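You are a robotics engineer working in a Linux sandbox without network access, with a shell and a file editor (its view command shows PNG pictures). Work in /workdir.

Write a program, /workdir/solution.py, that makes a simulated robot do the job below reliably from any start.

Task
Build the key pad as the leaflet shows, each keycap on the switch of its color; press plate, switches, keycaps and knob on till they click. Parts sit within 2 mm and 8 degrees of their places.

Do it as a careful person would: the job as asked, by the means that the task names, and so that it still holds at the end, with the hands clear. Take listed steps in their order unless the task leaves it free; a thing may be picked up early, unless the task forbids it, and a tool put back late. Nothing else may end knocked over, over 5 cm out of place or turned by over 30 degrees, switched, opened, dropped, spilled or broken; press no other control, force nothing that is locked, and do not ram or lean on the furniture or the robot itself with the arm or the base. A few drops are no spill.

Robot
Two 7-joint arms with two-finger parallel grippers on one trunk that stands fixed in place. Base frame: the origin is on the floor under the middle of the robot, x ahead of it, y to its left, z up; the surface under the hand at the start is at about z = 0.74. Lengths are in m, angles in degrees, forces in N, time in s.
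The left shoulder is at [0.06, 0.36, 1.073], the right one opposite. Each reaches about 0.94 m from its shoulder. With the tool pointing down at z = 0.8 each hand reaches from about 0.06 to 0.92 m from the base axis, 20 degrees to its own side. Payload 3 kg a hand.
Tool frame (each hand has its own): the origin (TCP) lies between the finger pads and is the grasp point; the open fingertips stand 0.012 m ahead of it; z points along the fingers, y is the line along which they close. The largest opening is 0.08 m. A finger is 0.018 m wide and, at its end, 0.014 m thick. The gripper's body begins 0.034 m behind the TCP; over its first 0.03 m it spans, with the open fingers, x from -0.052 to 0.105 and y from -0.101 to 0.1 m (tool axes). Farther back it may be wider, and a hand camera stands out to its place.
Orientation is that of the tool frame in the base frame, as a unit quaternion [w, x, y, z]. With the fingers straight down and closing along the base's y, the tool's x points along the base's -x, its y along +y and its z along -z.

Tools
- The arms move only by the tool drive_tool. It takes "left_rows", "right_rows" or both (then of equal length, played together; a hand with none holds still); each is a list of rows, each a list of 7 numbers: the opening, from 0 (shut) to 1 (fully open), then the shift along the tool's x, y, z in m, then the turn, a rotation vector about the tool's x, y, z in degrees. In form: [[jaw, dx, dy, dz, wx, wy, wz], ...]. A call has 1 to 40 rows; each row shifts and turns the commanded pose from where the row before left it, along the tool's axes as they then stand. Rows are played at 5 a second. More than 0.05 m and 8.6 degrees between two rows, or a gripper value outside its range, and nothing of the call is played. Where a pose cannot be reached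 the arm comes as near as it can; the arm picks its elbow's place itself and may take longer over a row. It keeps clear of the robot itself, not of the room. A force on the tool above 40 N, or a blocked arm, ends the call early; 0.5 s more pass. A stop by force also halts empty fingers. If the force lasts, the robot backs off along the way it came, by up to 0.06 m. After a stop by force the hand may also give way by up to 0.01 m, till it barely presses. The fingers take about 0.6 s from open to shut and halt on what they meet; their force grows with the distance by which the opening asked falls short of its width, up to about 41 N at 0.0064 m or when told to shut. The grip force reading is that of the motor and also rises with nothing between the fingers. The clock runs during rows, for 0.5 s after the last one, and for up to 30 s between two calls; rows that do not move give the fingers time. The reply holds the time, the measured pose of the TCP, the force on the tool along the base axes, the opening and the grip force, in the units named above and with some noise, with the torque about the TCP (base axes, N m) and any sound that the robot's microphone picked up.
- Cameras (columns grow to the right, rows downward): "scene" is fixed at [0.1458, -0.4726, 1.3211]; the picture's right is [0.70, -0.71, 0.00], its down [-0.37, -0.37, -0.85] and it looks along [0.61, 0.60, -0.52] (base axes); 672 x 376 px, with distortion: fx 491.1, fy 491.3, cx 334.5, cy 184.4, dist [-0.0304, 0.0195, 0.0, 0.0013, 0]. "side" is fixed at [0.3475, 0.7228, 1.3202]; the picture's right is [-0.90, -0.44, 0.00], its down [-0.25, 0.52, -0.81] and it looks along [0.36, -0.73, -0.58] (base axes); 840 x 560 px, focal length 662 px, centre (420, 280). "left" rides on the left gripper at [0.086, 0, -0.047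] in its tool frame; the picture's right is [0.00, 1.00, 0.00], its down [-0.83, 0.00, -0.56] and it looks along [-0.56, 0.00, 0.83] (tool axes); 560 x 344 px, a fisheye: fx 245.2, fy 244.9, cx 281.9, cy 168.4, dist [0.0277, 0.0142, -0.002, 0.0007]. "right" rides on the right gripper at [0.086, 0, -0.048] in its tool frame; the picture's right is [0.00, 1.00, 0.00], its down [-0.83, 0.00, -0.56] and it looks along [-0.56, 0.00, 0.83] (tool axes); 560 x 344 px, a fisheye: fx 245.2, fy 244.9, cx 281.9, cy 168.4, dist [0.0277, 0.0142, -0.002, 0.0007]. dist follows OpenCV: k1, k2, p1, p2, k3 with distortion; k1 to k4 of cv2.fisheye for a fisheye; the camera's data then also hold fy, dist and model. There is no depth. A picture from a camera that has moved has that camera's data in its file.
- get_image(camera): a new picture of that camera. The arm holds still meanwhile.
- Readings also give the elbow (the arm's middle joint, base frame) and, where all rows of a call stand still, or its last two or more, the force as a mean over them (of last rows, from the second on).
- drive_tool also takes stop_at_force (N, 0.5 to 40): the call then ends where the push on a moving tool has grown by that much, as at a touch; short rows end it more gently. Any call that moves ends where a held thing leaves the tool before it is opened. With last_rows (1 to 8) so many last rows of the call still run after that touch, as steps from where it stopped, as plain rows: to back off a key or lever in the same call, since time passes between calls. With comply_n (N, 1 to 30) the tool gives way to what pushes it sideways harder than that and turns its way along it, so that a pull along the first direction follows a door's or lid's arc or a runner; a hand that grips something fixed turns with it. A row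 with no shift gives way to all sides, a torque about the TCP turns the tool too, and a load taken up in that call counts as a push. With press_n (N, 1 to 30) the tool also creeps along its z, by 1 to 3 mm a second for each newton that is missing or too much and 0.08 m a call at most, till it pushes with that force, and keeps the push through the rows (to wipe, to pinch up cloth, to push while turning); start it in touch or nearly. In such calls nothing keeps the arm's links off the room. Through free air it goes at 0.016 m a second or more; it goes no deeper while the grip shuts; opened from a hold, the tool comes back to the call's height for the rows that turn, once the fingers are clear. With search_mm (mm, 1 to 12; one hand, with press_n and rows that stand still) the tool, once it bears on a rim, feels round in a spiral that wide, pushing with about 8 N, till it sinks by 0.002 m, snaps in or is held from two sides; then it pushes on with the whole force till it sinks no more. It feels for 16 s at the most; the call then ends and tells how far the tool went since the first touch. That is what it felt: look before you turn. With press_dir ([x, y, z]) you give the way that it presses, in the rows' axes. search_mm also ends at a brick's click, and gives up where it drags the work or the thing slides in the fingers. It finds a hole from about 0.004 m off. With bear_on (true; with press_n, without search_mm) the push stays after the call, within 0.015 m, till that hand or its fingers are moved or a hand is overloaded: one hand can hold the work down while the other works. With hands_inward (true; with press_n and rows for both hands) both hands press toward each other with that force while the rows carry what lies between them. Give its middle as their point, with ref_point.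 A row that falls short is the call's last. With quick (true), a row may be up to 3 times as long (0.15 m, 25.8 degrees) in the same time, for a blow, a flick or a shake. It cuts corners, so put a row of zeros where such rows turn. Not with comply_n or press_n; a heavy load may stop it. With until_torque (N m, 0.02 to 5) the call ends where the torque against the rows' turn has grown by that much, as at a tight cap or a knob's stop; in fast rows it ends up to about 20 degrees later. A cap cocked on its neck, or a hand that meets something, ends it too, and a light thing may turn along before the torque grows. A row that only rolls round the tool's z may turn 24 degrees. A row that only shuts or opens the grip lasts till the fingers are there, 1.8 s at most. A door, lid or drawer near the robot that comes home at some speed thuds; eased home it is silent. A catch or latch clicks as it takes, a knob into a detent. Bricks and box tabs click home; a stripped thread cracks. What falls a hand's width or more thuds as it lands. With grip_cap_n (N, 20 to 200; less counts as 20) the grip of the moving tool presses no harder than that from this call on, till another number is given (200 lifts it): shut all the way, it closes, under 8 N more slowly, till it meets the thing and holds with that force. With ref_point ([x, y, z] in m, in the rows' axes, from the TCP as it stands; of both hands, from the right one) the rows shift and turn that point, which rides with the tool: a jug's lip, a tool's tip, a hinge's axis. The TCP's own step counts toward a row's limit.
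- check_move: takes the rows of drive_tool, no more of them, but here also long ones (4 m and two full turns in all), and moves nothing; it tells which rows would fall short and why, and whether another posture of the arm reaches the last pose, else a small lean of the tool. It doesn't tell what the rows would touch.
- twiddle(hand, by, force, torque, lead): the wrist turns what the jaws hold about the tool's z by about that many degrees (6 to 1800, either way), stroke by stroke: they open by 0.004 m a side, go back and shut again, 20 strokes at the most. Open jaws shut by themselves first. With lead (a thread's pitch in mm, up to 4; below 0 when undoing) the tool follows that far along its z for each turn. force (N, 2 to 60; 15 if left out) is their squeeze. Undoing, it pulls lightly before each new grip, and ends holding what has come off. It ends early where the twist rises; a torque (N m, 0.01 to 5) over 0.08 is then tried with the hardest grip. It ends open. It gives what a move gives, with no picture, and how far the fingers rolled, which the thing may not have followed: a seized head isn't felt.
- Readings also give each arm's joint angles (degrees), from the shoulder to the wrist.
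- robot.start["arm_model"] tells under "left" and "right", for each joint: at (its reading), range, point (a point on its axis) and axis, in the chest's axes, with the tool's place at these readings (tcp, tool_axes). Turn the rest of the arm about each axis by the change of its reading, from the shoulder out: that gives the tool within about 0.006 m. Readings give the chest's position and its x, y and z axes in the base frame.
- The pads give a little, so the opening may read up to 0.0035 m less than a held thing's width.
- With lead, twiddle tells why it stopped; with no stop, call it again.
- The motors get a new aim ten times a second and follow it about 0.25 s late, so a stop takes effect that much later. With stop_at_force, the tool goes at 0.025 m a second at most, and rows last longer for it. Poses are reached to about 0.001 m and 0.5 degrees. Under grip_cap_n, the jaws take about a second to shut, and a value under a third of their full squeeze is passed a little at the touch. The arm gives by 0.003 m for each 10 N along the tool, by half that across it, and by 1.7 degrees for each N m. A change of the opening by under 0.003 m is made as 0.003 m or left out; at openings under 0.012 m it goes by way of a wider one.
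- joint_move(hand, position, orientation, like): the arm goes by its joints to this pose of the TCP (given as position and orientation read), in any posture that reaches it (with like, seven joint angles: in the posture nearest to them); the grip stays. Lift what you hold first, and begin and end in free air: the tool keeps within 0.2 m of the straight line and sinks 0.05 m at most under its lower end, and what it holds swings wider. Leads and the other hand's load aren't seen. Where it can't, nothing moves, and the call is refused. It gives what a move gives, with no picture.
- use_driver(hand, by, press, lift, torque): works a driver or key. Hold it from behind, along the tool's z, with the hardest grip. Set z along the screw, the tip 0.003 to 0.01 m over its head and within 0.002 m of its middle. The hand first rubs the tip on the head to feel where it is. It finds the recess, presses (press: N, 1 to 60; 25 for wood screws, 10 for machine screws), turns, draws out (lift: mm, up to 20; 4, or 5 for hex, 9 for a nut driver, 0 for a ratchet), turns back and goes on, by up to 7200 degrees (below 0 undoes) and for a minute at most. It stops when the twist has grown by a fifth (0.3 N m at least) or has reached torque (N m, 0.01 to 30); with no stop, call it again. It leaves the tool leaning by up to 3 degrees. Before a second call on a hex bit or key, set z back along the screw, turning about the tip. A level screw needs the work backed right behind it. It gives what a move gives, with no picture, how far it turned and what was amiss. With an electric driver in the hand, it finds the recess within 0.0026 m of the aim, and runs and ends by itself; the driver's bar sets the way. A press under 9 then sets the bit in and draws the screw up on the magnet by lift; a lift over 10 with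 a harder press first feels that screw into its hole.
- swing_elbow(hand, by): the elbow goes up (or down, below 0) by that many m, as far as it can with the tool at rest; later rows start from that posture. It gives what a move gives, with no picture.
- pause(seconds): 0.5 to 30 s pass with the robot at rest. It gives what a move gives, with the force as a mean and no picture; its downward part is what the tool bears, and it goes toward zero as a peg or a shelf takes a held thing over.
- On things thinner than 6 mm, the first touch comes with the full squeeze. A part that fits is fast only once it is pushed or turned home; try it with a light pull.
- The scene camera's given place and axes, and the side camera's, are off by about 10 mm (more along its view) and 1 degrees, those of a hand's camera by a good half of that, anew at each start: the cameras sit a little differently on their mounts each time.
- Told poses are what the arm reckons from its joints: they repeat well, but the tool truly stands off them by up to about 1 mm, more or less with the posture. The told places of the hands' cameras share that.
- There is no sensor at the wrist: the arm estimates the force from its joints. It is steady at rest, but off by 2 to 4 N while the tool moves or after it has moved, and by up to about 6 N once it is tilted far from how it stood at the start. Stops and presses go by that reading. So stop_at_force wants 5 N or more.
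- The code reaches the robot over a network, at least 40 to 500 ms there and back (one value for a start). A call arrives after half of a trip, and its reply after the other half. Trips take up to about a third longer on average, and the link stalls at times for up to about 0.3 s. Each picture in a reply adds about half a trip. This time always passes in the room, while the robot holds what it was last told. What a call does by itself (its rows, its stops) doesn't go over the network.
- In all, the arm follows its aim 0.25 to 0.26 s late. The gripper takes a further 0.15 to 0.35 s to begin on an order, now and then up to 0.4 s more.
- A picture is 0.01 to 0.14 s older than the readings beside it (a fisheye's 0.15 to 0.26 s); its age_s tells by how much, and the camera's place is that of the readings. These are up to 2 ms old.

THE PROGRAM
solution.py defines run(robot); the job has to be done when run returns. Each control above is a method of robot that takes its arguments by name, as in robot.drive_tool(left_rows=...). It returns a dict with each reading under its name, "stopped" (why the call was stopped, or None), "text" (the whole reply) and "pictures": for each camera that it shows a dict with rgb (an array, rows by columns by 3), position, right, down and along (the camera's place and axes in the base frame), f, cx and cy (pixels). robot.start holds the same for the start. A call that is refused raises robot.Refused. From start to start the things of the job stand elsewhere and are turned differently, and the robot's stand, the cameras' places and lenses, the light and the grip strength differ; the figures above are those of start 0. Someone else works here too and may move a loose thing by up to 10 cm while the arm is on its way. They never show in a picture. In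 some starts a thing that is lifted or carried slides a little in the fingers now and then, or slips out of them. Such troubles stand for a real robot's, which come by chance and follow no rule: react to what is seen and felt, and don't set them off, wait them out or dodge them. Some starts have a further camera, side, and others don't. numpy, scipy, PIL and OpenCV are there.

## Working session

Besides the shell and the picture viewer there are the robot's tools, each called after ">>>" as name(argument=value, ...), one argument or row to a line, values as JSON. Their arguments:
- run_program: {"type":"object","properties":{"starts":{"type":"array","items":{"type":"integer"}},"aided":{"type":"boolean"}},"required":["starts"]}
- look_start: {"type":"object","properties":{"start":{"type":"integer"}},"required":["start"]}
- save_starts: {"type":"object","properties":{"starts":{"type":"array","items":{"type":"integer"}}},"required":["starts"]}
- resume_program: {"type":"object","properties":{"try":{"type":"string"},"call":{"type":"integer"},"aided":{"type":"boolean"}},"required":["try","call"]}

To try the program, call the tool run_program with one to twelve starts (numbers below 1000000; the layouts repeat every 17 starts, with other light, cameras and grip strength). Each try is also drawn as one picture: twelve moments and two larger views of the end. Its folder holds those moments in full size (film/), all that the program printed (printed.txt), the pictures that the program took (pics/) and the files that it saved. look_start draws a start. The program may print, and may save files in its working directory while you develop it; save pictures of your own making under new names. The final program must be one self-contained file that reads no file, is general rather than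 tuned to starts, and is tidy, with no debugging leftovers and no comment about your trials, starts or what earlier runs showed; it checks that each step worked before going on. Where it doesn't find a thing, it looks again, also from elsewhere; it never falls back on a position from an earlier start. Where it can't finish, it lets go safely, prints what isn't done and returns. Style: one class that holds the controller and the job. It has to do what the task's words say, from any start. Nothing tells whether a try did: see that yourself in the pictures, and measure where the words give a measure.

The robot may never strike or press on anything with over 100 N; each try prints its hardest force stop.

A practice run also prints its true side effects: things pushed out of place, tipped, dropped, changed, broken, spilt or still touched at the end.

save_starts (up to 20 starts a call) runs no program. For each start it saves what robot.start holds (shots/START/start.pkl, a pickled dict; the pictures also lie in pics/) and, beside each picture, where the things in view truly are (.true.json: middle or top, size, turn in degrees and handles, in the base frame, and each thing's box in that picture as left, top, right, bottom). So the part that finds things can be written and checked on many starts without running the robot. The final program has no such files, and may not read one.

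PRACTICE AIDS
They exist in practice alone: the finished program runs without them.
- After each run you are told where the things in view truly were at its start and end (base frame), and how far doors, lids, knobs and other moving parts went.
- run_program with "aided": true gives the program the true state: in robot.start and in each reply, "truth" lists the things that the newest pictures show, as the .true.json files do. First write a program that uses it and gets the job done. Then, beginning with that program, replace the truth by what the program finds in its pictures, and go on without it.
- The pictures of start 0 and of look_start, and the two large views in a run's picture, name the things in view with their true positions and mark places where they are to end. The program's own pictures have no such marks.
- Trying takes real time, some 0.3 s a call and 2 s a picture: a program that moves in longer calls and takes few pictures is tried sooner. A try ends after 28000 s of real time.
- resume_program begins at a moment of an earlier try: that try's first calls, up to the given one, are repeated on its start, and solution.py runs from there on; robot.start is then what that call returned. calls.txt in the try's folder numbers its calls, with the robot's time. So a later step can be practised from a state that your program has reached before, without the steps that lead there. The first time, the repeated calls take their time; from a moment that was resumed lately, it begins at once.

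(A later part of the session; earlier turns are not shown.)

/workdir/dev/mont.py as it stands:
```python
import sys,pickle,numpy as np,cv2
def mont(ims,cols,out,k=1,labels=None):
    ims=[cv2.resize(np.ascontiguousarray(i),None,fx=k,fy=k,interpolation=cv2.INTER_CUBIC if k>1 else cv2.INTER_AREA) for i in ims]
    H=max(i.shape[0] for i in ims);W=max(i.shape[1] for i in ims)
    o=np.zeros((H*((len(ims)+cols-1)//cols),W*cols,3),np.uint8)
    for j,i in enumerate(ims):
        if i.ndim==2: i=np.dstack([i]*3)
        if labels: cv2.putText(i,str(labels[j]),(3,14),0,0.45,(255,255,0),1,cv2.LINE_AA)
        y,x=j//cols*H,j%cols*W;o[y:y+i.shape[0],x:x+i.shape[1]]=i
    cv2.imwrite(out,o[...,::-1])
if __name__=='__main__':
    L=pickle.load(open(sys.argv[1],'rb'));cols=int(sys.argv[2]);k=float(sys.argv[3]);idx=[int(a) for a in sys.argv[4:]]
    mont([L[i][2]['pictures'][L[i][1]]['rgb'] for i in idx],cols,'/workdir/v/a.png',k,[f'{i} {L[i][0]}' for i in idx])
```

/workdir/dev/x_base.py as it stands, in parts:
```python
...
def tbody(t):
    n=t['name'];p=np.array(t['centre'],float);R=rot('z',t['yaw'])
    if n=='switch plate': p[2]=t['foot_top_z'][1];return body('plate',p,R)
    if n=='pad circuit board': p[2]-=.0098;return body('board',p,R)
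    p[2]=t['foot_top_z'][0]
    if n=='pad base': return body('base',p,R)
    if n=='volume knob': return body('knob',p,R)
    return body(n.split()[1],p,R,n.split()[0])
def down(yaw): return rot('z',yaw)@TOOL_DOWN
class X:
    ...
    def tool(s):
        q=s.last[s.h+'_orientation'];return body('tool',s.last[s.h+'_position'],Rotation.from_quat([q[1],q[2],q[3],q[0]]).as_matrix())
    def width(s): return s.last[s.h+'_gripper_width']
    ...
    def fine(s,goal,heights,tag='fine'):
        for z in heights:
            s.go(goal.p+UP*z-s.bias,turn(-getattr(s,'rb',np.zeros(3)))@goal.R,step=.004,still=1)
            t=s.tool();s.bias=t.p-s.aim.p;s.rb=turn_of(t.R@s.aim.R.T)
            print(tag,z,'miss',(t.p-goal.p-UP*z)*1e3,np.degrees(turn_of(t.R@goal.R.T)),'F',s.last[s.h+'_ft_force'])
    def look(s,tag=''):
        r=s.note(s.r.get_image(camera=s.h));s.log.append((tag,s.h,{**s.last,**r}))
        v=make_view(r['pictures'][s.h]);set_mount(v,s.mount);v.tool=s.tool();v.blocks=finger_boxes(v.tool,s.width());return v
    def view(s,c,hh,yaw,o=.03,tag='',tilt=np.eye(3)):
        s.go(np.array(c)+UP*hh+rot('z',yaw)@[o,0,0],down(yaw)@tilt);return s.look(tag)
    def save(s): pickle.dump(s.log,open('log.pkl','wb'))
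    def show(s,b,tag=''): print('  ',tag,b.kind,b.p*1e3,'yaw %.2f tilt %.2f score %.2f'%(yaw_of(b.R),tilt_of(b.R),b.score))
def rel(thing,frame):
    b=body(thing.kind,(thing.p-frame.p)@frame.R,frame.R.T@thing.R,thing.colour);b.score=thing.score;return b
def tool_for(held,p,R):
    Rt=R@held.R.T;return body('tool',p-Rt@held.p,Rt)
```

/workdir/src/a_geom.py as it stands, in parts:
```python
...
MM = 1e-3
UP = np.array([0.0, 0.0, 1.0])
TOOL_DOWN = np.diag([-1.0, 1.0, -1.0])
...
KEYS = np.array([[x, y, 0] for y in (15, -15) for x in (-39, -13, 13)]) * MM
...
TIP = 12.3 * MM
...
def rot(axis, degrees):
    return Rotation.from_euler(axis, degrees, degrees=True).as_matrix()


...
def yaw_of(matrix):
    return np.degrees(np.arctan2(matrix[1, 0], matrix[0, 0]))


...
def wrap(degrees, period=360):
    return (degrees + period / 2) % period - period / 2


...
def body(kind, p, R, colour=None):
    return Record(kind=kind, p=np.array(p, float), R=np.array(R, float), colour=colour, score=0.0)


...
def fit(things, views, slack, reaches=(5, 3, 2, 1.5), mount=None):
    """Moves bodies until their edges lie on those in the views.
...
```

View /workdir/v/a.png

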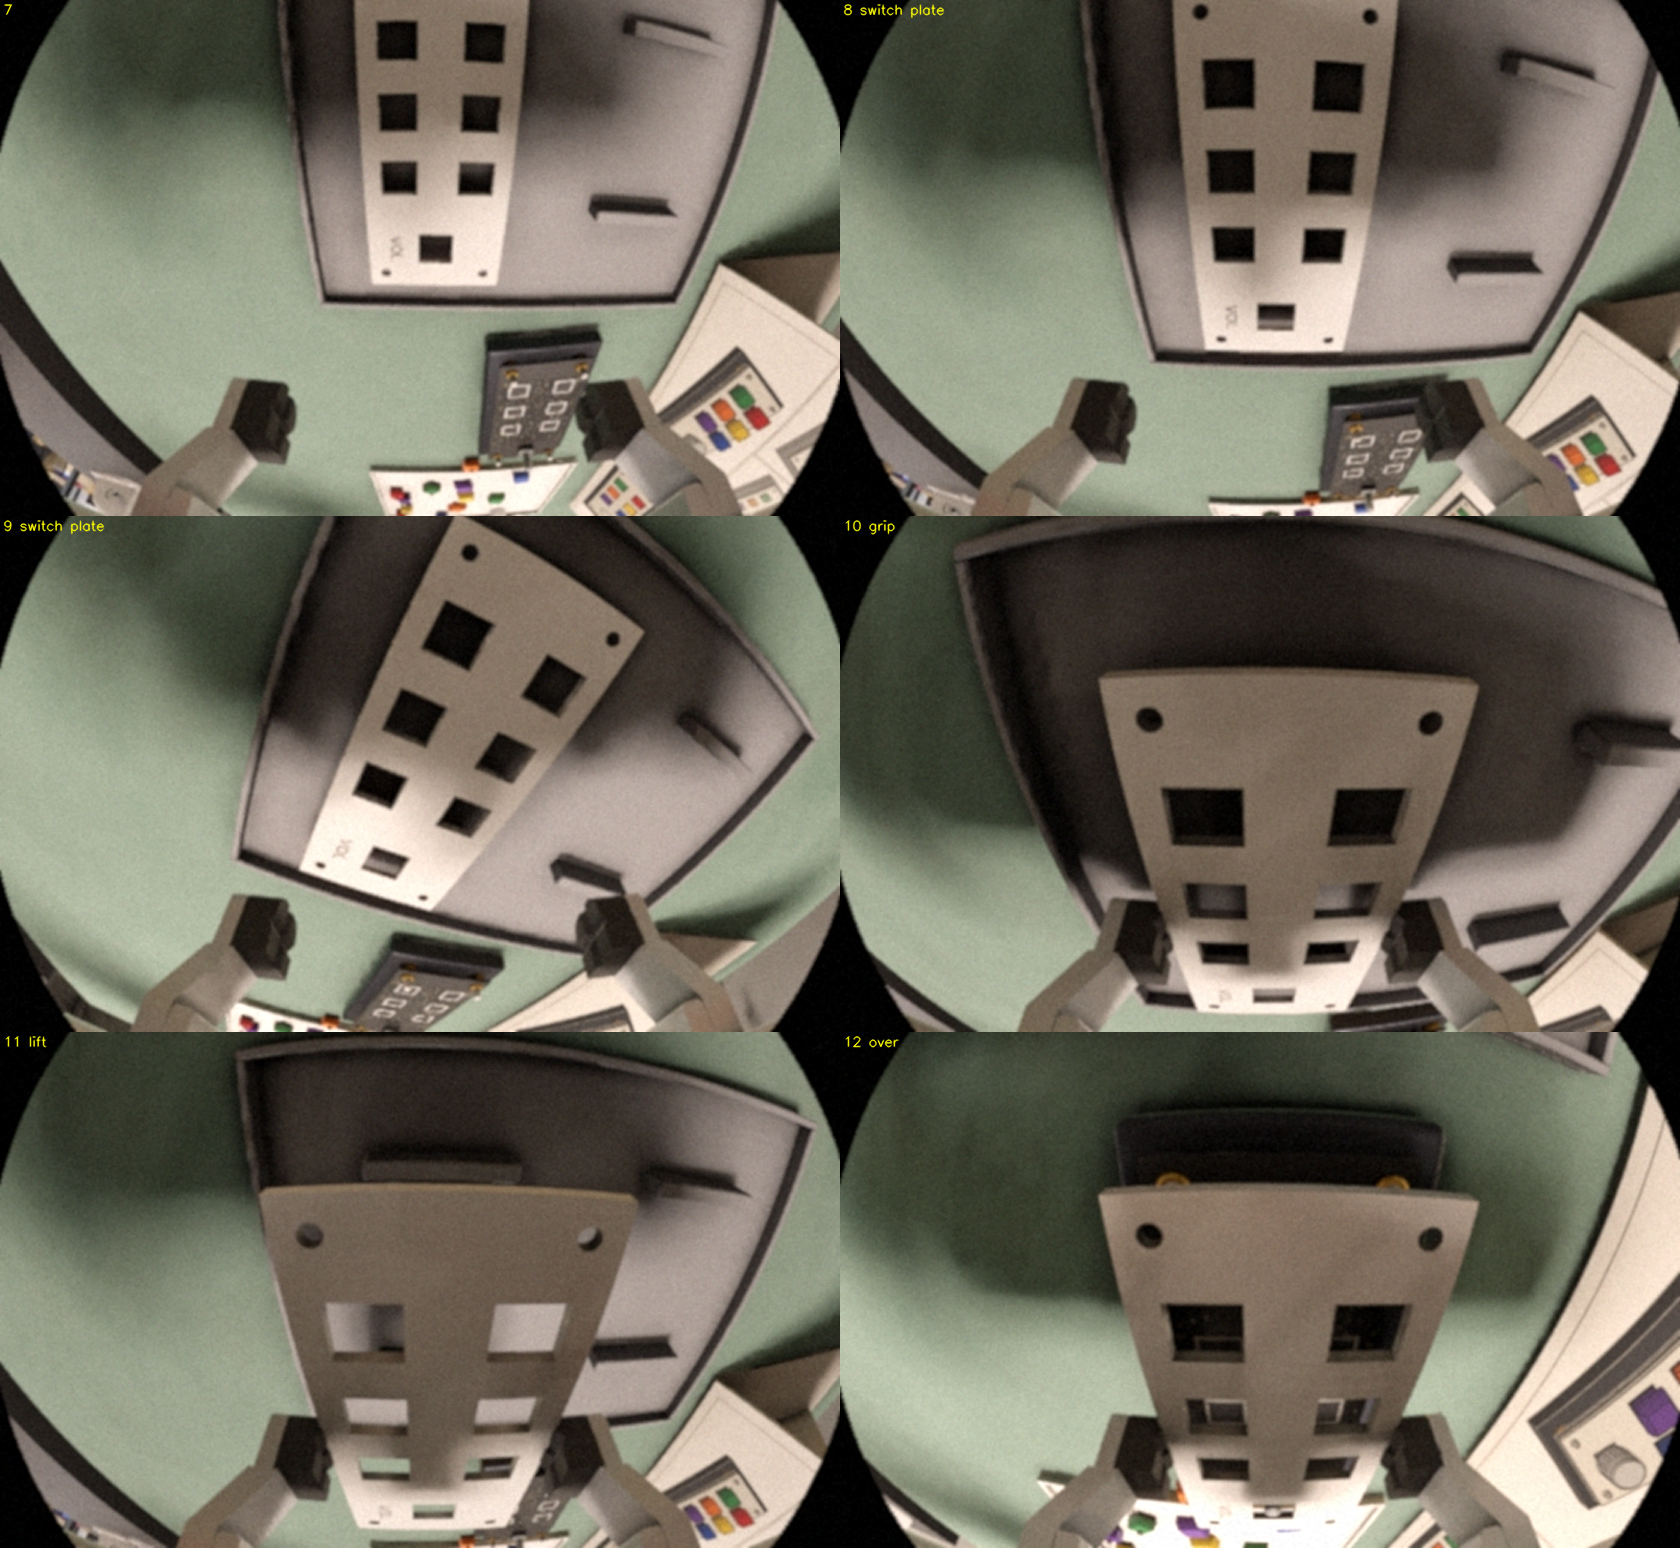

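```bash
cd /workdir && cat > dev/x5.py <<'E'
def run(robot):
    x=X(robot,'left',[-4.899e-3,-1.869e-3,5.58e-3,*np.radians([-0.304,0.303,-0.637])])
    try: go(x)
    finally: x.save()
def go(x):
    x.look()
    def plate(tag):
        b=tbody(x.truth['switch plate']);V=[x.view(b.p,.05,-87,.03,tag)]
        b=tbody(x.truth['switch plate']);fit([b],V,(3,3,3,3,3,3));x.show(b,tag);print(x.truth['switch plate']['foot_top_z']);return b
    b=plate('before')
    g=body('tool',b.p+UP*TIP,down(yaw_of(b.R)))
    x.go(g.p+UP*.02,g.R,jaw=0,still=3)
    x.go(x.aim.p-UP*.03,step=.002,stop_at_force=5,tag='touch');print((x.tool().p-g.p)*1e3)
    for k in range(12):
        r=x.go(x.aim.p-UP*.0015,still=2,tag='push');print((x.tool().p-g.p)*1e3)
        if r['stopped']: break
    print(r['text'][:1500])
    x.go(g.p+UP*.03,jaw=0);x.go(jaw=1)
    b=plate('after')
E
cat src/a_geom.py dev/x_base.py dev/x5.py > solution.py
```

```text
(no output)
```

>>> resume_program(
  try="007_start3",
  call=99,
  aided=true,
)

```text
start 3: the program ran to its end; ended at 149 s after 21 calls; force stops 0; side effects: none; picture: runs/008_start3/film.png
truly, at the start (base frame, m): pad base middle [0.72, 0.118, 0.754], turned -87.0 degrees; pad circuit board middle [0.746, 0.308, 0.768], turned -92.0 degrees; switch plate middle [0.651, 0.312, 0.757], turned -92.0 degrees; red switch middle [0.607, -0.064, 0.752], turned 87.0 degrees; yellow switch middle [0.615, -0.125, 0.752], turned -90.0 degrees; blue switch middle [0.658, -0.161, 0.752], turned -8.0 degrees; green switch middle [0.646, -0.045, 0.752], turned -38.0 degrees; orange switch middle [0.684, 0.009, 0.748], turned 90.0 degrees; purple switch middle [0.615, -0.081, 0.752], turned -90.0 degrees; red keycap middle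 [0.608, -0.156, 0.749], turned -7.0 degrees; yellow keycap middle [0.685, -0.082, 0.749], turned 14.0 degrees; blue keycap middle [0.739, -0.026, 0.749], turned 11.0 degrees; green keycap middle [0.722, -0.096, 0.749], turned 85.0 degrees; orange keycap middle [0.677, -0.126, 0.749], turned -29.0 degrees; purple keycap middle [0.68, -0.045, 0.749], turned -165.0 degrees; volume knob middle [0.733, -0.162, 0.752], turned 115.0 degrees
truly, at the end (base frame, m): pad base middle [0.72, 0.117, 0.754], turned -87.0 degrees; pad circuit board middle [0.719, 0.117, 0.77], turned -87.0 degrees; switch plate middle [0.72, 0.117, 0.763], turned -87.0 degrees; red switch middle [0.607, -0.064, 0.752], turned 87.0 degrees; yellow switch middle [0.615, -0.125, 0.752], turned -90.0 degrees; blue switch middle [0.658, -0.161, 0.752], turned -8.0 degrees; green switch middle [0.646, -0.045, 0.752], turned -38.0 degrees; orange switch middle [0.684, 0.009, 0.748], turned 90.0 degrees; purple switch middle [0.615, -0.081, 0.752], turned -90.0 degrees; red keycap middle [0.608, -0.156, 0.749], turned -7.0 degrees; yellow keycap middle [0.685, -0.082, 0.749], turned 14.0 degrees; blue keycap middle [0.739, -0.026, 0.749], turned 11.0 degrees; green keycap middle [0.722, -0.096, 0.749], turned 85.0 degrees; orange keycap middle [0.677, -0.126, 0.749], turned -29.0 degrees; purple keycap middle [0.68, -0.045, 0.749], turned -165.0 degrees; volume knob middle [0.733, -0.162, 0.752], turned 115.0 degrees

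[0.13 0.3  0.04]
push       t130.6 p [719.8 117.  778.3] err [0.23 0.2  2.8 ] [-0.16 -0.   -0.06] F [-2.01, 0.94, 5.45] w 0.0 31.7 
[ 0.23  0.2  -0.06]
push       t131.9 p [719.8 117.  778.3] err [0.23 0.2  4.3 ] [-0.16 -0.   -0.06] F [-3.0, 1.35, 7.39] w 0.0 31.9 
[ 0.23  0.2  -0.06]
push       t133.2 p [719.8 117.  778.3] err [0.23 0.2  5.8 ] [-0.16 -0.   -0.06] F [-4.92, 2.17, 11.16] w 0.0 31.7 
[ 0.23  0.2  -0.06]
push       t134.5 p [719.8 117.  778.2] err [0.23 0.2  7.2 ] [-0.08 -0.08 -0.06] F [-2.83, 1.98, 12.17] w 0.0 31.6 
[ 0.23  0.2  -0.16]
push       t135.8 p [719.8 117.  778.2] err [0.23 0.2  8.7 ] [-0.07 -0.25 -0.06] F [-4.8, 2.79, 15.99] w 0.0 31.7 
[ 0.23  0.2  -0.16]
push       t137.2 p [719.9 116.9 778.2] err [ 0.33  0.1  10.2 ] [-0.07 -0.25 -0.06] F [-5.73, 3.16, 17.84] w 0.0 31.7 
[ 0.33  0.1  -0.16]
push       t138.5 p [719.9 116.9 778.1] err [ 0.33  0.1  11.6 ] [-0.07 -0.25 -0.06] F [-7.64, 3.94, 21.47] w 0.0 31.8 
[ 0.33  0.1  -0.26]
push       t139.8 p [720.  116.9 778.1] err [ 0.43  0.1  13.1 ] [-0.07 -0.25 -0.06] F [-8.73, 4.37, 23.6] w 0.0 32.2 
[ 0.43  0.1  -0.26]
push       t141.1 p [720.  116.9 778.1] err [ 0.43  0.1  14.6 ] [-0.07 -0.25 -0.06] F [-10.63, 5.16, 27.32] w 0.0 31.6 
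[ 0.43  0.1  -0.26]
push       t142.4 p [719.8 116.9 777.3] err [ 0.23  0.1  15.3 ] [-0.07 -0.25 -0.06] F [-11.49, 5.71, 28.56] w 0.0 32.4 ['heard: snap']
[ 0.23  0.1  -1.06]
push       t143.7 p [719.9 116.8 777.3] err [ 0.33  0.   16.8 ] [-0.07 -0.25 -0.06] F [-12.4, 5.9, 31.8] w 0.0 31.6 
[ 0.33  0.   -1.06]
t: 143.7
left_position: [0.7199, 0.1168, 0.7773]
left_orientation: [0.002, 0.688, 0.726, 0.001]
left_ft_force: [-12.3, 5.8, 31.8]
left_mean force: [-12.4, 5.9, 31.8]
left_ft_torque: [0.14, 0.28, -0.08]
left_gripper_width: 0.0
left_gripper_force: 31.6
left_joint angles: [8.0, 51.6, 14.6, 87.0, -16.7, 43.3, -57.4]
left_elbow: [0.351, 0.2979, 1.207]
right_position: [0.5751, -0.239, 1.0441]
right_orientation: [0.001, -0.001, 1.0, 0.0]
right_ft_force: [0.7, -0.4, 0.2]
right_mean force: [0.65, -0.37, 0.25]
right_ft_torque: [0.12, 0.21, 0.08]
right_gripper_width: 0.0801
right_gripper_force: 0.1
right_joint angles: [6.7, -1.3, 6.5, 124.4, 0.2, 56.9, 13.0]
right_elbow: [0.1331, -0.3422, 1.3908]
left joints allow a turn about the tool's z of: [170.0, -210.0]
chest position: [-0.0011, -0.0001, 1.0733]
chest axes: [[1.0, 0.0, 0.0011], [0.0, 1.0, 0.0], [-0.0011, 0.0, 1.0]]
   after plate [719.97 116.76 764.78] yaw -86.78 tilt 0.28 score 0.98
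[0.762, 0.765]
```

```bash
cd /workdir
tail -3 runs/008_start3/calls.txt
cat > dev/x6.py <<'E'
def run(robot):
    x=X(robot,'left',[-4.899e-3,-1.869e-3,5.58e-3,*np.radians([-0.304,0.303,-0.637])])
    try: go(x)
    finally: x.save()
def go(x):
    x.look()
    def plate(tag):
        b=tbody(x.truth['switch plate']);V=[x.view(b.p,.05,-87,.03,tag)]
        fit([b],V,(3,3,1,.1,.1,3));x.show(b,tag);return b
    def pick(name,ztip,yaw,depths=()):
      for _ in range(3):
        b=tbody(x.truth[name]);x.go(x.aim.p*[1,1,0]+UP*.85,jaw=.5);x.view(b.p,.07,yaw,.02,name)
        b=tbody(x.truth[name]);yaw=yaw+wrap(yaw_of(b.R)-yaw,90)
        V=[x.view(b.p,.05,yaw,.04,name),x.view(b.p,.04,yaw,.0,name)]
        fit([b],V,(3,3,.5,.1,.1,5));x.show(b)
        b.R=rot('z',yaw+wrap(yaw_of(b.R)-yaw,90))
        g=body('tool',b.p+UP*(TIP+ztip*MM),b.R@TOOL_DOWN)
        for d in depths:
            x.go(jaw=.32,still=2);x.fine(g,((d-ztip+3)*MM,(d-ztip)*MM),'');x.go(jaw=0,still=3);print('tips at',(x.tool().p[2]-TIP-b.p[2])*1e3,'width',x.width())
        x.go(jaw=.32,still=2)
        x.fine(g,(.012,.004,0));x.go(jaw=0,still=3,tag='grip');v=x.look('grip');held=rel(b,v.tool);held.p[1]=0
        if not x.go(x.aim.p+UP*.06,step=.015,tag='lift')['stopped']: break
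      v=x.look('lift');x.show(held,'held')
      return held
    def place(held,slot,z,hover,n=8):
        p=plate('plate')
        goal=tool_for(held,p.p+p.R@slot+UP*z*MM,rot('z',yaw_of(p.R)))
        x.go(goal.p+UP*.03,goal.R);x.fine(goal,np.array(hover)*MM);x.look('over')
        x.go(x.aim.p-UP*.02,step=.001,stop_at_force=5,tag='touch');print('above seat',(x.tool().p-goal.p)*1e3);x.look('touch')
        for k in range(n):
            r=x.go(x.aim.p-UP*.0015,still=2,tag='push');print('above seat',(x.tool().p-goal.p)*1e3)
            if 'heard' in r['text']: break
        x.look('pushed');x.go(x.tool().p-x.bias,still=1);x.go(jaw=(x.width()+.005)/.08,still=3,tag='open');x.look('open');x.go(x.aim.p+UP*.03,step=.01)
        x.look('after');return goal
    def press(goal,top,n=10):
        x.go(goal.p*[1,1,0]+UP*(.765+top*MM+TIP+.008),jaw=0,still=3)
        x.go(x.aim.p-UP*.02,step=.002,stop_at_force=5,tag='touch');print('top',(x.tool().p[2]-TIP-.765)*1e3)
        for k in range(n):
            r=x.go(x.aim.p-UP*.0015,still=2,tag='push');print('top',(x.tool().p[2]-TIP-.765)*1e3)
            if 'heard' in r['text']: break
        x.go(x.aim.p+UP*.04);x.look('pressed')
    for name,slot,depths in (('green switch',0,(9,8,7,6,5,4)),('yellow switch',3,())):
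        held=pick(name,6.5,-90,depths);g=place(held,KEYS[slot],-5,(16,13,11,9,7),5);press(g,10);print(x.truth[name])
    for name,slot,depths in (('purple keycap',0,(9,8,7,6,5,3)),('yellow keycap',3,())):
        held=pick(name,6.5,-90,depths);g=place(held,KEYS[slot],6,(16,13,11,9,7),5);press(g,18);print(x.truth[name])
    plate('end')
E
cat src/a_geom.py dev/x_base.py dev/x6.py > solution.py
```

```text
118 146.8 s drive_tool
119 148.1 s drive_tool
120 148.3 s get_image
```

>>> resume_program(
  try="008_start3",
  call=120,
  aided=true,
)

```text
start 3: the program ran to its end; ended at 504 s after 255 calls; force stops 4, the hardest at 567 N; side effects: none; picture: runs/009_start3/film.png
truly, at the start (base frame, m): pad base middle [0.72, 0.118, 0.754], turned -87.0 degrees; pad circuit board middle [0.746, 0.308, 0.768], turned -92.0 degrees; switch plate middle [0.651, 0.312, 0.757], turned -92.0 degrees; red switch middle [0.607, -0.064, 0.752], turned 87.0 degrees; yellow switch middle [0.615, -0.125, 0.752], turned -90.0 degrees; blue switch middle [0.658, -0.161, 0.752], turned -8.0 degrees; green switch middle [0.646, -0.045, 0.752], turned -38.0 degrees; orange switch middle [0.684, 0.009, 0.748], turned 90.0 degrees; purple switch middle [0.615, -0.081, 0.752], turned -90.0 degrees; red keycap middle [0.608, -0.156, 0.749], turned -7.0 degrees; yellow keycap middle [0.685, -0.082, 0.749], turned 14.0 degrees; blue keycap middle [0.739, -0.026, 0.749], turned 11.0 degrees; green keycap middle [0.722, -0.096, 0.749], turned 85.0 degrees; orange keycap middle [0.677, -0.126, 0.749], turned -29.0 degrees; purple keycap middle [0.68, -0.045, 0.749], turned -165.0 degrees; volume knob middle [0.733, -0.162, 0.752], turned 115.0 degrees
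truly, at the end (base frame, m): pad base middle [0.718, 0.113, 0.754], turned -87.0 degrees; pad circuit board middle [0.718, 0.113, 0.77], turned -87.0 degrees; switch plate middle [0.718, 0.113, 0.763], turned -87.0 degrees; red switch middle [0.607, -0.064, 0.752], turned 87.0 degrees; yellow switch middle [0.704, 0.198, 0.747], turned -3.0 degrees; blue switch middle [0.658, -0.161, 0.752], turned -8.0 degrees; green switch middle [0.79, 0.206, 0.747], turned -5.0 degrees; orange switch middle [0.684, 0.009, 0.748], turned 90.0 degrees; purple switch middle [0.615, -0.081, 0.752], turned -90.0 degrees; red keycap middle [0.608, -0.156, 0.749], turned -7.0 degrees; yellow keycap middle [0.685, -0.081, 0.749], turned 14.0 degrees; blue keycap middle [0.738, -0.025, 0.749], turned 11.0 degrees; green keycap middle [0.722, -0.095, 0.749], turned 85.0 degrees; orange keycap middle [0.677, -0.125, 0.749], turned -29.0 degrees; purple keycap middle [0.679, -0.041, 0.749], turned -164.0 degrees; volume knob middle [0.733, -0.161, 0.752], turned 115.0 degrees
-3.95  1.05] F [-2.88, 1.33, 5.6] w 0.0 31.8 ['stops so far: 4, the hardest at 567 N']
above seat [  2.61  -0.47 -16.42]
open       t479.6 p [706.6 150.1 777.9] err [37.68 54.96 -3.01] [-0.84 -4.36  1.04] F [-0.49, -0.54, -0.86] w 0.004 0.1 ['stops so far: 4, the hardest at 567 N']
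touch      t487.0 p [738.4 204.6 782.5] err [36.21 55.03 -0.8 ] [-0.84 -4.36  1.04] F [-0.1, 0.5, 0.6] w 0.0 31.1 ['stops so far: 4, the hardest at 567 N']
top 5.199999999999982
push       t488.3 p [738.4 204.8 780.1] err [36.21 55.23 -1.7 ] [-0.84 -4.36  1.04] F [0.2, 0.36, 0.31] w 0.0 31.7 ['stops so far: 4, the hardest at 567 N']
top 2.8000000000000247
push       t489.7 p [738.4 204.8 779.1] err [36.21 55.23 -1.2 ] [-0.84 -4.36  1.04] F [0.04, 0.13, 0.44] w 0.0 32.1 ['stops so far: 4, the hardest at 567 N']
top 1.8000000000000238
push       t491.0 p [738.7 204.5 778.1] err [36.51 54.93 -0.7 ] [-0.84 -4.36  1.04] F [-0.28, -0.34, 0.28] w 0.0 31.7 ['stops so far: 4, the hardest at 567 N']
top 0.8000000000000229
push       t492.3 p [739.4 204.5 775.6] err [37.21 54.93 -1.7 ] [-0.84 -4.36  1.04] F [-0.37, -0.35, 0.69] w 0.0 31.8 ['stops so far: 4, the hardest at 567 N']
top -1.7000000000000348
push       t493.7 p [739.5 204.8 774.4] err [37.31 55.23 -1.4 ] [-0.84 -4.36  1.04] F [0.32, -0.27, 0.18] w 0.0 32.3 ['stops so far: 4, the hardest at 567 N']
top -2.9000000000000137
push       t495.0 p [739.4 204.6 773.4] err [37.21 55.03 -0.9 ] [-0.84 -4.36  1.04] F [0.37, -0.19, -0.45] w 0.0 32.3 ['stops so far: 4, the hardest at 567 N']
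top -3.9000000000000146
push       t496.3 p [739.3 204.7 771.6] err [37.11 55.13 -1.2 ] [-0.84 -4.36  1.04] F [-0.31, -0.27, 0.08] w 0.0 31.5 ['stops so far: 4, the hardest at 567 N']
top -5.700000000000038
push       t497.6 p [739.4 204.5 770.6] err [37.21 54.93 -0.7 ] [-0.84 -4.36  1.04] F [-0.5, -0.43, 0.19] w 0.0 31.8 ['stops so far: 4, the hardest at 567 N']
top -6.700000000000039
push       t498.9 p [739.6 204.6 768.3] err [37.41 55.03 -1.5 ] [-0.84 -4.36  1.04] F [-0.7, -0.3, -0.86] w 0.0 32.1 ['stops so far: 4, the hardest at 567 N']
top -9.000000000000007
push       t500.2 p [739.5 204.6 766.9] err [37.31 55.03 -1.4 ] [-0.84 -4.36  1.04] F [-0.89, -1.14, -0.66] w 0.0 31.9 ['stops so far: 4, the hardest at 567 N']
top -10.399999999999965
{'name': 'yellow keycap', 'centre': [0.685, -0.081, 0.749], 'size': [0.018, 0.018, 0.01], 'yaw': 14.0, 'tilt': 0, 'foot_top_z': [0.744, 0.754]}
   end plate [719.06 112.37 765.29] yaw -87.20 tilt 0.07 score 0.92
```

```bash
cd /workdir && cut -c1-230 runs/009_start3/printed.txt | head -62
```

```text
    switch [646.45 -45.08 744.81] yaw -37.29 tilt 0.00 score 0.76
 0.0055 miss [0.05 0.78 0.69] [-0.05  0.1   0.01] F [0.2, 0.1, 0.5]
 0.0025 miss [-0.25 -0.02 -0.41] [-0.05  0.1   0.01] F [0.3, 0.0, 0.3]
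tips at 13.890457922991374 width 0.0
 0.0045000000000000005 miss [ 1.05 -1.02  4.09] [-0.1  -0.31  0.01] F [0.0, -1.3, 5.3]
 0.0015 miss [ 1.45 -1.02  6.59] [-0.62 -0.56  0.01] F [-1.5, -1.0, 16.7]
tips at 13.290457922991328 width 0.0
 0.0035 miss [ 2.95 -0.72  3.69] [-0.16 -0.46  0.01] F [6.5, -3.8, 21.1]
 0.0005 miss [ 2.75 -1.32  5.89] [-0.41 -0.72  0.17] F [8.4, -3.8, 30.4]
tips at 12.290457922991326 width 0.0
 0.0025 miss [ 2.25 -1.52  2.99] [-0.1  -0.31 -0.4 ] F [13.8, -7.8, 32.8]
 -0.0005 miss [ 3.35 -2.02  5.79] [-0.36 -0.82 -0.4 ] F [2.0, -1.7, 2.6]
tips at 15.29045792299133 width 0.0
 0.0015 miss [-0.45 -0.02 -1.51] [0.36 0.31 0.11] F [0.6, 0.2, 0.0]
 -0.0015 miss [-0.25  0.18  0.49] [-0.15  0.31  0.11] F [-0.4, 0.4, 0.2]
tips at 5.790457922991377 width 0.0125
 0.0005 miss [ 0.35  0.28 -0.31] [-0.26 -0.26  0.11] F [-0.8, -0.1, -0.5]
 -0.0025 miss [ 0.35 -0.32 -0.61] [ 0.36 -0.21 -0.5 ] F [0.0, -1.2, -0.3]
tips at 3.390457922991308 width 0.0143
fine 0.012 miss [-0.75  0.48  0.69] [-0.15  0.31  0.11] F [0.7, -1.2, -2.3]
fine 0.004 miss [ 0.35 -0.12  0.29] [-0.21 -0.1   0.11] F [0.8, -1.1, -1.1]
fine 0 miss [ 0.15 -1.02 -0.41] [ 0.2  -0.15  0.11] F [-0.3, 0.4, -0.6]
grip       t204.8 p [646.6 -46.1 763.3] err [13.38 -7.47 -1.27] [-1.71 -2.75 -0.4 ] F [-0.12, 0.34, -0.51] w 0.0125 40.3 ['stops so far: 1, the hardest at 41 N']
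lift       t207.0 p [643.9 -44.  823. ] err [10.68 -5.37 -1.57] [-1.61 -2.45 -0.39] F [0.6, 0.1, -3.3] w 0.0125 40.5 ['stops so far: 1, the hardest at 41 N']
   held switch [ 0.64  0.   18.49] yaw -179.89 tilt 179.74 score 0.76
   plate plate [719.88 116.49 764.84] yaw -86.85 tilt 0.09 score 0.97
fine 0.016 miss [-0.16  0.96 -2.26] [ 0.07 -0.01 -0.03] F [0.8, 0.2, 0.6]
fine 0.013000000000000001 miss [-0.16  0.06  0.84] [ 0.07 -0.01 -0.03] F [0.5, 1.2, -0.2]
fine 0.011 miss [ 0.54 -0.14 -0.86] [ 0.07 -0.01 -0.03] F [-0.4, 0.0, 0.0]
fine 0.009000000000000001 miss [ 0.64 -0.14  0.44] [ 0.07 -0.01 -0.03] F [0.4, -0.8, -0.1]
fine 0.007 miss [-0.66  0.16 -0.16] [ 0.07 -0.01 -0.03] F [1.1, 0.2, 0.5]
touch      t220.3 p [732.7 155.8 779.4] err [14.19 -6.45 10.94] [-1.86 -2.8  -0.61] F [0.7, 0.5, 0.8] w 0.0125 41.2 ['stops so far: 1, the hardest at 41 N', 'stopped in row 8 (left hand): the force on the tool changed by as much a
above seat [-0.06  0.26  1.14]
push       t222.0 p [732.8 155.8 779.4] err [14.29 -6.45  1.5 ] [-1.7  -2.79 -0.62] F [-0.25, 2.01, 2.77] w 0.0125 40.8 ['stops so far: 1, the hardest at 41 N']
above seat [0.04 0.26 1.14]
push       t223.3 p [732.9 155.8 779.3] err [14.39 -6.45  2.9 ] [-1.69 -2.95 -0.54] F [-2.47, 2.75, 6.62] w 0.0125 41.1 ['stops so far: 1, the hardest at 41 N']
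above seat [0.14 0.26 1.04]
push       t224.6 p [733.1 155.7 779.3] err [14.59 -6.55  4.4 ] [-1.69 -2.95 -0.54] F [-3.24, 3.04, 8.19] w 0.0125 41.0 ['stops so far: 1, the hardest at 41 N']
above seat [0.34 0.16 1.04]
push       t225.9 p [733.2 155.7 779.3] err [14.69 -6.55  5.9 ] [-1.69 -2.95 -0.54] F [-5.85, 3.84, 12.16] w 0.0125 40.8 ['stops so far: 1, the hardest at 41 N']
above seat [0.44 0.16 1.04]
push       t227.2 p [733.3 155.6 779.1] err [14.79 -6.65  7.2 ] [-1.69 -2.95 -0.54] F [-6.93, 4.2, 14.06] w 0.0125 40.7 ['stops so far: 1, the hardest at 41 N']
above seat [0.54 0.06 0.84]
open       t230.6 p [733.3 155.7 782. ] err [13.59 -6.45 -0.46] [-1.86 -2.8  -0.54] F [0.0, -0.38, -1.98] w 0.0176 0.0 ['stops so far: 1, the hardest at 41 N']
touch      t236.7 p [746.8 148.9 785.8] err [14.04 -6.64 10.5 ] [-1.86 -2.8  -0.54] F [0.7, 0.0, -0.8] w 0.0 31.8 ['stops so far: 1, the hardest at 41 N', 'stopped in row 8 (left hand): the force on the tool changed by as much as 
top 8.500000000000064
push       t238.0 p [746.8 148.9 785. ] err [14.04 -6.64  0.7 ] [-1.86 -2.8  -0.54] F [-0.14, 0.09, -1.09] w 0.0 31.4 ['stops so far: 1, the hardest at 41 N']
top 7.70000000000004
push       t239.3 p [746.5 148.8 783.9] err [13.74 -6.74  1.1 ] [-1.86 -2.8  -0.54] F [0.16, 0.41, -0.56] w 0.0 32.1 ['stops so far: 1, the hardest at 41 N']
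top 6.60000000000005
push       t240.7 p [746.8 148.8 783.8] err [14.04 -6.74  2.5 ] [-1.86 -2.8  -0.54] F [-0.33, 0.79, 2.54] w 0.0 31.5 ['stops so far: 1, the hardest at 41 N']
top 6.500000000000061
push       t242.0 p [747.5 148.9 783.7] err [14.74 -6.64  3.9 ] [-1.86 -2.8  -0.54] F [-1.27, 1.19, 4.53] w 0.0 32.0 ['stops so far: 1, the hardest at 41 N']
top 6.399999999999961
push       t243.3 p [747.5 148.9 783.7] err [14.74 -6.64  5.4 ] [-1.86 -2.8  -0.54] F [-0.82, 1.36, 7.42] w 0.0 32.2 ['stops so far: 1, the hardest at 41 N']
top 6.399999999999961
push       t244.6 p [747.5 148.9 783.6] err [14.74 -6.64  6.8 ] [-1.86 -2.8  -0.54] F [-1.78, 1.76, 9.38] w 0.0 31.7 ['stops so far: 1, the hardest at 41 N']
top 6.299999999999972
push       t245.9 p [747.8 148.8 783.5] err [15.04 -6.74  8.2 ] [-1.7  -2.79 -0.54] F [-3.86, 2.92, 12.77] w 0.0 31.7 ['stops so far: 1, the hardest at 41 N']
top 6.199999999999983
push       t247.2 p [747.9 148.8 783.5] err [15.14 -6.74  9.7 ] [-1.7  -2.79 -0.54] F [-4.64, 3.27, 14.98] w 0.0 31.9 ['stops so far: 1, the hardest at 41 N']
top 6.199999999999983
```

```bash
cd /workdir && grep -n "hardest" runs/009_start3/printed.txt | awk -F"stops so far" '{k=substr($2,1,28); if(k!=p){print substr($0,1,330)}; p=k}'; grep -n "width 0\|switch \[\|keycap \[" runs/009_start3/printed.txt | cut -c1-120; python3 - <<'E'
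import pickle
L=pickle.load(open('/workdir/runs/009_start3/log.pkl','rb'))
print([(i,e[0]) for i,e in enumerate(L)])
E
```

```text
23:grip       t204.8 p [646.6 -46.1 763.3] err [13.38 -7.47 -1.27] [-1.71 -2.75 -0.4 ] F [-0.12, 0.34, -0.51] w 0.0125 40.3 ['stops so far: 1, the hardest at 41 N']
32:touch      t220.3 p [732.7 155.8 779.4] err [14.19 -6.45 10.94] [-1.86 -2.8  -0.61] F [0.7, 0.5, 0.8] w 0.0125 41.2 ['stops so far: 1, the hardest at 41 N', 'stopped in row 8 (left hand): the force on the tool changed by as much as was asked; the commanded pose now li']
34:push       t222.0 p [732.8 155.8 779.4] err [14.29 -6.45  1.5 ] [-1.7  -2.79 -0.62] F [-0.25, 2.01, 2.77] w 0.0125 40.8 ['stops so far: 1, the hardest at 41 N']
45:touch      t236.7 p [746.8 148.9 785.8] err [14.04 -6.64 10.5 ] [-1.86 -2.8  -0.54] F [0.7, 0.0, -0.8] w 0.0 31.8 ['stops so far: 1, the hardest at 41 N', 'stopped in row 8 (left hand): the force on the tool changed by as much as was asked; the commanded pose now li']
47:push       t238.0 p [746.8 148.9 785. ] err [14.04 -6.64  0.7 ] [-1.86 -2.8  -0.54] F [-0.14, 0.09, -1.09] w 0.0 31.4 ['stops so far: 1, the hardest at 41 N']
81:touch      t287.5 p [702.4 153.6 783.5] err [34.38 52.29 16.96] [-1.49 -3.92  0.76] F [-0.6, 0.9, -0.9] w 0.0125 40.8 ['stops so far: 2, the hardest at 42 N', 'stopped in row 4 (left hand): the force on the tool changed by as much as was asked; the commanded pose now li']
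83:push       t289.1 p [702.5 153.6 783.5] err [34.48 52.29  1.5 ] [-1.41 -3.84  0.76] F [-0.79, 1.04, 1.5] w 0.0125 40.9 ['stops so far: 2, the hardest at 42 N']
148:touch      t397.1 p [732.  150.  787.5] err [34.53 53.39  9.37] [-1.38 -4.19  0.82] F [-1.2, 0.8, 0.3] w 0.0 31.3 ['stops so far: 2, the hardest at 42 N', 'stopped in row 18 (left hand): the force on the tool changed by as much as was asked; the commanded pose now l']
150:push       t398.8 p [732.1 150.3 787.5] err [34.63 53.69  1.5 ] [-1.38 -4.19  0.82] F [-1.1, 1.32, 1.53] w 0.0 31.5 ['stops so far: 2, the hardest at 42 N']
154:push       t401.4 p [732.9 150.7 787.3] err [35.43 54.09  4.3 ] [-1.3  -4.27  0.81] F [-11.63, 3.0, 40.47] w 0.0 31.4 ['stops so far: 3, the hardest at 567 N', 'stopped in row 3 (left hand): the force on the tool passed its limit at 567 N (the readings are from after the']
156:push       t402.8 p [734.2 149.6 789.6] err [36.73 52.99  3.8 ] [-1.29 -4.59  0.81] F [-0.5, -0.3, -1.7] w 0.0 31.3 ['stops so far: 4, the hardest at 567 N', 'stopped in row 1 (left hand): the force on the tool passed its limit at 176 N (the readings are from after the']
158:push       t404.1 p [733.4 150.5 786.4] err [35.93 53.89 -1.7 ] [-1.21 -4.35  0.81] F [-0.88, -0.62, -2.06] w 0.0 31.9 ['stops so far: 4, the hardest at 567 N']
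1:    switch [646.45 -45.08 744.81] yaw -37.29 tilt 0.00 score 0.76
4:tips at 13.890457922991374 width 0.0
7:tips at 13.290457922991328 width 0.0
10:tips at 12.290457922991326 width 0.0
13:tips at 15.29045792299133 width 0.0
16:tips at 5.790457922991377 width 0.0125
19:tips at 3.390457922991308 width 0.0143
25:   held switch [ 0.64  0.   18.49] yaw -179.89 tilt 179.74 score 0.76
68:    switch [ 615.21 -125.22  744.12] yaw -89.48 tilt 0.00 score 0.86
74:   held switch [-0.19  0.   18.67] yaw 179.81 tilt 179.74 score 0.86
117:    keycap [680.16 -45.44 743.76] yaw -163.77 tilt 0.01 score 0.98
120:tips at 10.035295935750144 width 0.0
123:tips at 10.035295935750144 width 0.0
126:tips at 10.135295935750133 width 0.0
129:tips at 9.735295935750177 width 0.0
132:tips at 9.935295935750155 width 0.0
135:tips at 1.2352959357501136 width 0.0169
141:   held keycap [ 1.07  0.   22.34] yaw -179.97 tilt 179.68 score 0.98
184:    keycap [684.97 -82.07 743.96] yaw 13.67 tilt 0.01 score 1.00
190:   held keycap [ 0.56  0.   22.24] yaw 179.98 tilt 179.89 score 1.00
[(0, ''), (1, 'green switch'), (2, 'green switch'), (3, 'green switch'), (4, 'grip'), (5, 'lift'), (6, 'plate'), (7, 'over'), (8, 'touch'), (9, 'pushed'), (10, 'open'), (11, 'after'), (12, 'pressed'), (13, 'yellow switch'), (14, 'yellow switch'), (15, 'yellow switch'), (16, 'grip'), (17, 'lift'), (18, 'plate'), (19, 'over'), (20, 'touch'), (21, 'pushed'), (22, 'open'), (23, 'after'), (24, 'pressed'), (25, 'purple keycap'), (26, 'purple keycap'), (27, 'purple keycap'), (28, 'grip'), (29, 'lift'), (30, 'plate'), (31, 'over'), (32, 'touch'), (33, 'pushed'), (34, 'open'), (35, 'after'), (36, 'pressed'), (37, 'yellow keycap'), (38, 'yellow keycap'), (39, 'yellow keycap'), (40, 'grip'), (41, 'lift'), (42, 'plate'), (43, 'over'), (44, 'touch'),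 (45, 'pushed'), (46, 'open'), (47, 'after'), (48, 'pressed'), (49, 'end')]
```

```bash
cd /workdir && sed -n '117,160p' runs/009_start3/printed.txt | sed "s/\['stops so far[^']*'//" | cut -c1-200; python3 - <<'E'
import sys;sys.path.insert(0,'dev')
from tl import *
L=pickle.load(open('/workdir/runs/009_start3/log.pkl','rb'))
idx=[4,5,7,8,9,10,11,12,28,29,31,32,33,34,35,36]
mont([L[i][2]['pictures']['left']['rgb'][200:344,190:380] for i in idx],4,'v/a.png',2.4,[f'{i} {L[i][0]}' for i in idx])
E
```

```text
    keycap [680.16 -45.44 743.76] yaw -163.77 tilt 0.01 score 0.98
 0.0055 miss [3.04 0.34 3.84] [ 0.14 -0.39 -0.13] F [-0.5, 1.6, -0.8]
 0.0025 miss [ 0.54 -0.26 -0.16] [ 0.16  0.02 -0.13] F [0.6, 0.2, -0.1]
tips at 10.035295935750144 width 0.0
 0.0045000000000000005 miss [-0.26  0.24  0.64] [-0.25  0.05  0.19] F [-0.5, -0.3, -1.2]
 0.0015 miss [ 0.84  0.14 -0.06] [-0.18  0.14  0.19] F [-0.6, 0.8, 0.5]
tips at 10.035295935750144 width 0.0
 0.0035 miss [-0.56 -0.46 -0.66] [ 0.23  0.11 -0.38] F [0.4, 0.6, -1.0]
 0.0005 miss [0.54 0.34 0.44] [0.23 0.11 0.19] F [-0.2, -0.1, -0.5]
tips at 10.135295935750133 width 0.0
 0.0025 miss [-0.06 -0.16 -0.26] [ 0.02 -0.16  0.19] F [0.5, 0.3, -1.6]
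 -0.0005 miss [-0.16  0.24  0.14] [-0.14 -0.18 -0.13] F [-0.8, -0.4, -0.6]
tips at 9.735295935750177 width 0.0
 0.0015 miss [ 0.24 -0.66  1.94] [-0.23 -0.11 -0.13] F [1.1, 0.3, 1.9]
 -0.0015 miss [ 0.44 -0.76  4.64] [ 0.3  -0.37 -0.13] F [-2.2, 1.8, 10.7]
tips at 9.935295935750155 width 0.0
 -0.0005 miss [ 0.14  1.34 -5.46] [-0.07  0.48  0.28] F [-0.2, 2.7, 2.3]
 -0.0035 miss [-0.96 -0.66 -1.76] [-0.18  0.14  0.03] F [1.4, -0.1, -1.1]
tips at 1.2352959357501136 width 0.0169
fine 0.012 miss [-0.96  0.44  0.74] [0.32 0.05 0.03] F [-0.4, 1.0, -3.2]
fine 0.004 miss [0.94 0.04 0.24] [-0.25  0.05  0.03] F [0.3, -0.4, -0.8]
fine 0 miss [ 0.14  0.14 -0.26] [-0.25  0.05  0.03] F [0.4, 0.3, -0.5]
grip       t377.0 p [680.3 -46.5 766.1] err [38.04 51.34  6.69] [-1.35 -4.31  0.85] F [0.79, -0.75, 4.43] w 0.0 31.9 ]
lift       t379.0 p [676.2 -44.3 822.6] err [33.94 53.54  3.19] [-1.29 -4.22  0.85] F [0.0, -0.7, -2.6] w 0.0 31.6 ]
   held keycap [ 1.07  0.   22.34] yaw -179.97 tilt 179.68 score 0.98
   plate plate [717.95 111.48 765.2 ] yaw -86.73 tilt 0.08 score 0.82
fine 0.016 miss [-5.34  0.89 -0.38] [ 0.44  0.09 -0.22] F [0.7, 2.0, -0.9]
fine 0.013000000000000001 miss [-0.04  0.19 -0.08] [-0.05  0.08 -0.22] F [-0.8, 0.3, -1.6]
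fine 0.011 miss [-0.34  0.09  0.12] [-0.11 -0.49  0.27] F [-0.2, 0.3, -0.3]
fine 0.009000000000000001 miss [ 0.86 -0.11 -0.18] [ 0.04 -0.    0.35] F [-1.2, 0.3, -1.3]
fine 0.007 miss [-0.24 -0.01 -0.18] [-0.05  0.08 -0.22] F [0.0, 0.9, -1.9]
touch      t397.1 p [732.  150.  787.5] err [34.53 53.39  9.37] [-1.38 -4.19  0.82] F [-1.2, 0.8, 0.3] w 0.0 31.3 , 'stopped in row 18 (left hand): the force on the tool changed by as much as was aske
above seat [ 1.36 -0.21 -5.98]
push       t398.8 p [732.1 150.3 787.5] err [34.63 53.69  1.5 ] [-1.38 -4.19  0.82] F [-1.1, 1.32, 1.53] w 0.0 31.5 ]
above seat [ 1.46  0.09 -5.98]
push       t400.1 p [732.1 150.3 787.4] err [34.63 53.69  2.9 ] [-1.38 -4.19  0.82] F [-3.05, 2.03, 5.56] w 0.0 31.4 ]
above seat [ 1.46  0.09 -6.08]
push       t401.4 p [732.9 150.7 787.3] err [35.43 54.09  4.3 ] [-1.3  -4.27  0.81] F [-11.63, 3.0, 40.47] w 0.0 31.4 , 'stopped in row 3 (left hand): the force on the tool passed its limit at 567 N (
above seat [ 2.26  0.49 -6.18]
push       t402.8 p [734.2 149.6 789.6] err [36.73 52.99  3.8 ] [-1.29 -4.59  0.81] F [-0.5, -0.3, -1.7] w 0.0 31.3 , 'stopped in row 1 (left hand): the force on the tool passed its limit at 176 N (th
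above seat [ 3.56 -0.61 -3.88]
push       t404.1 p [733.4 150.5 786.4] err [35.93 53.89 -1.7 ] [-1.21 -4.35  0.81] F [-0.88, -0.62, -2.06] w 0.0 31.9 ]
above seat [ 2.76  0.29 -7.08]
open       t407.6 p [736.8 150.5 782.5] err [36.33 53.59 -1.73] [-1.21 -4.35  0.81] F [0.18, -1.11, -1.18] w 0.004 0.0 ]
```

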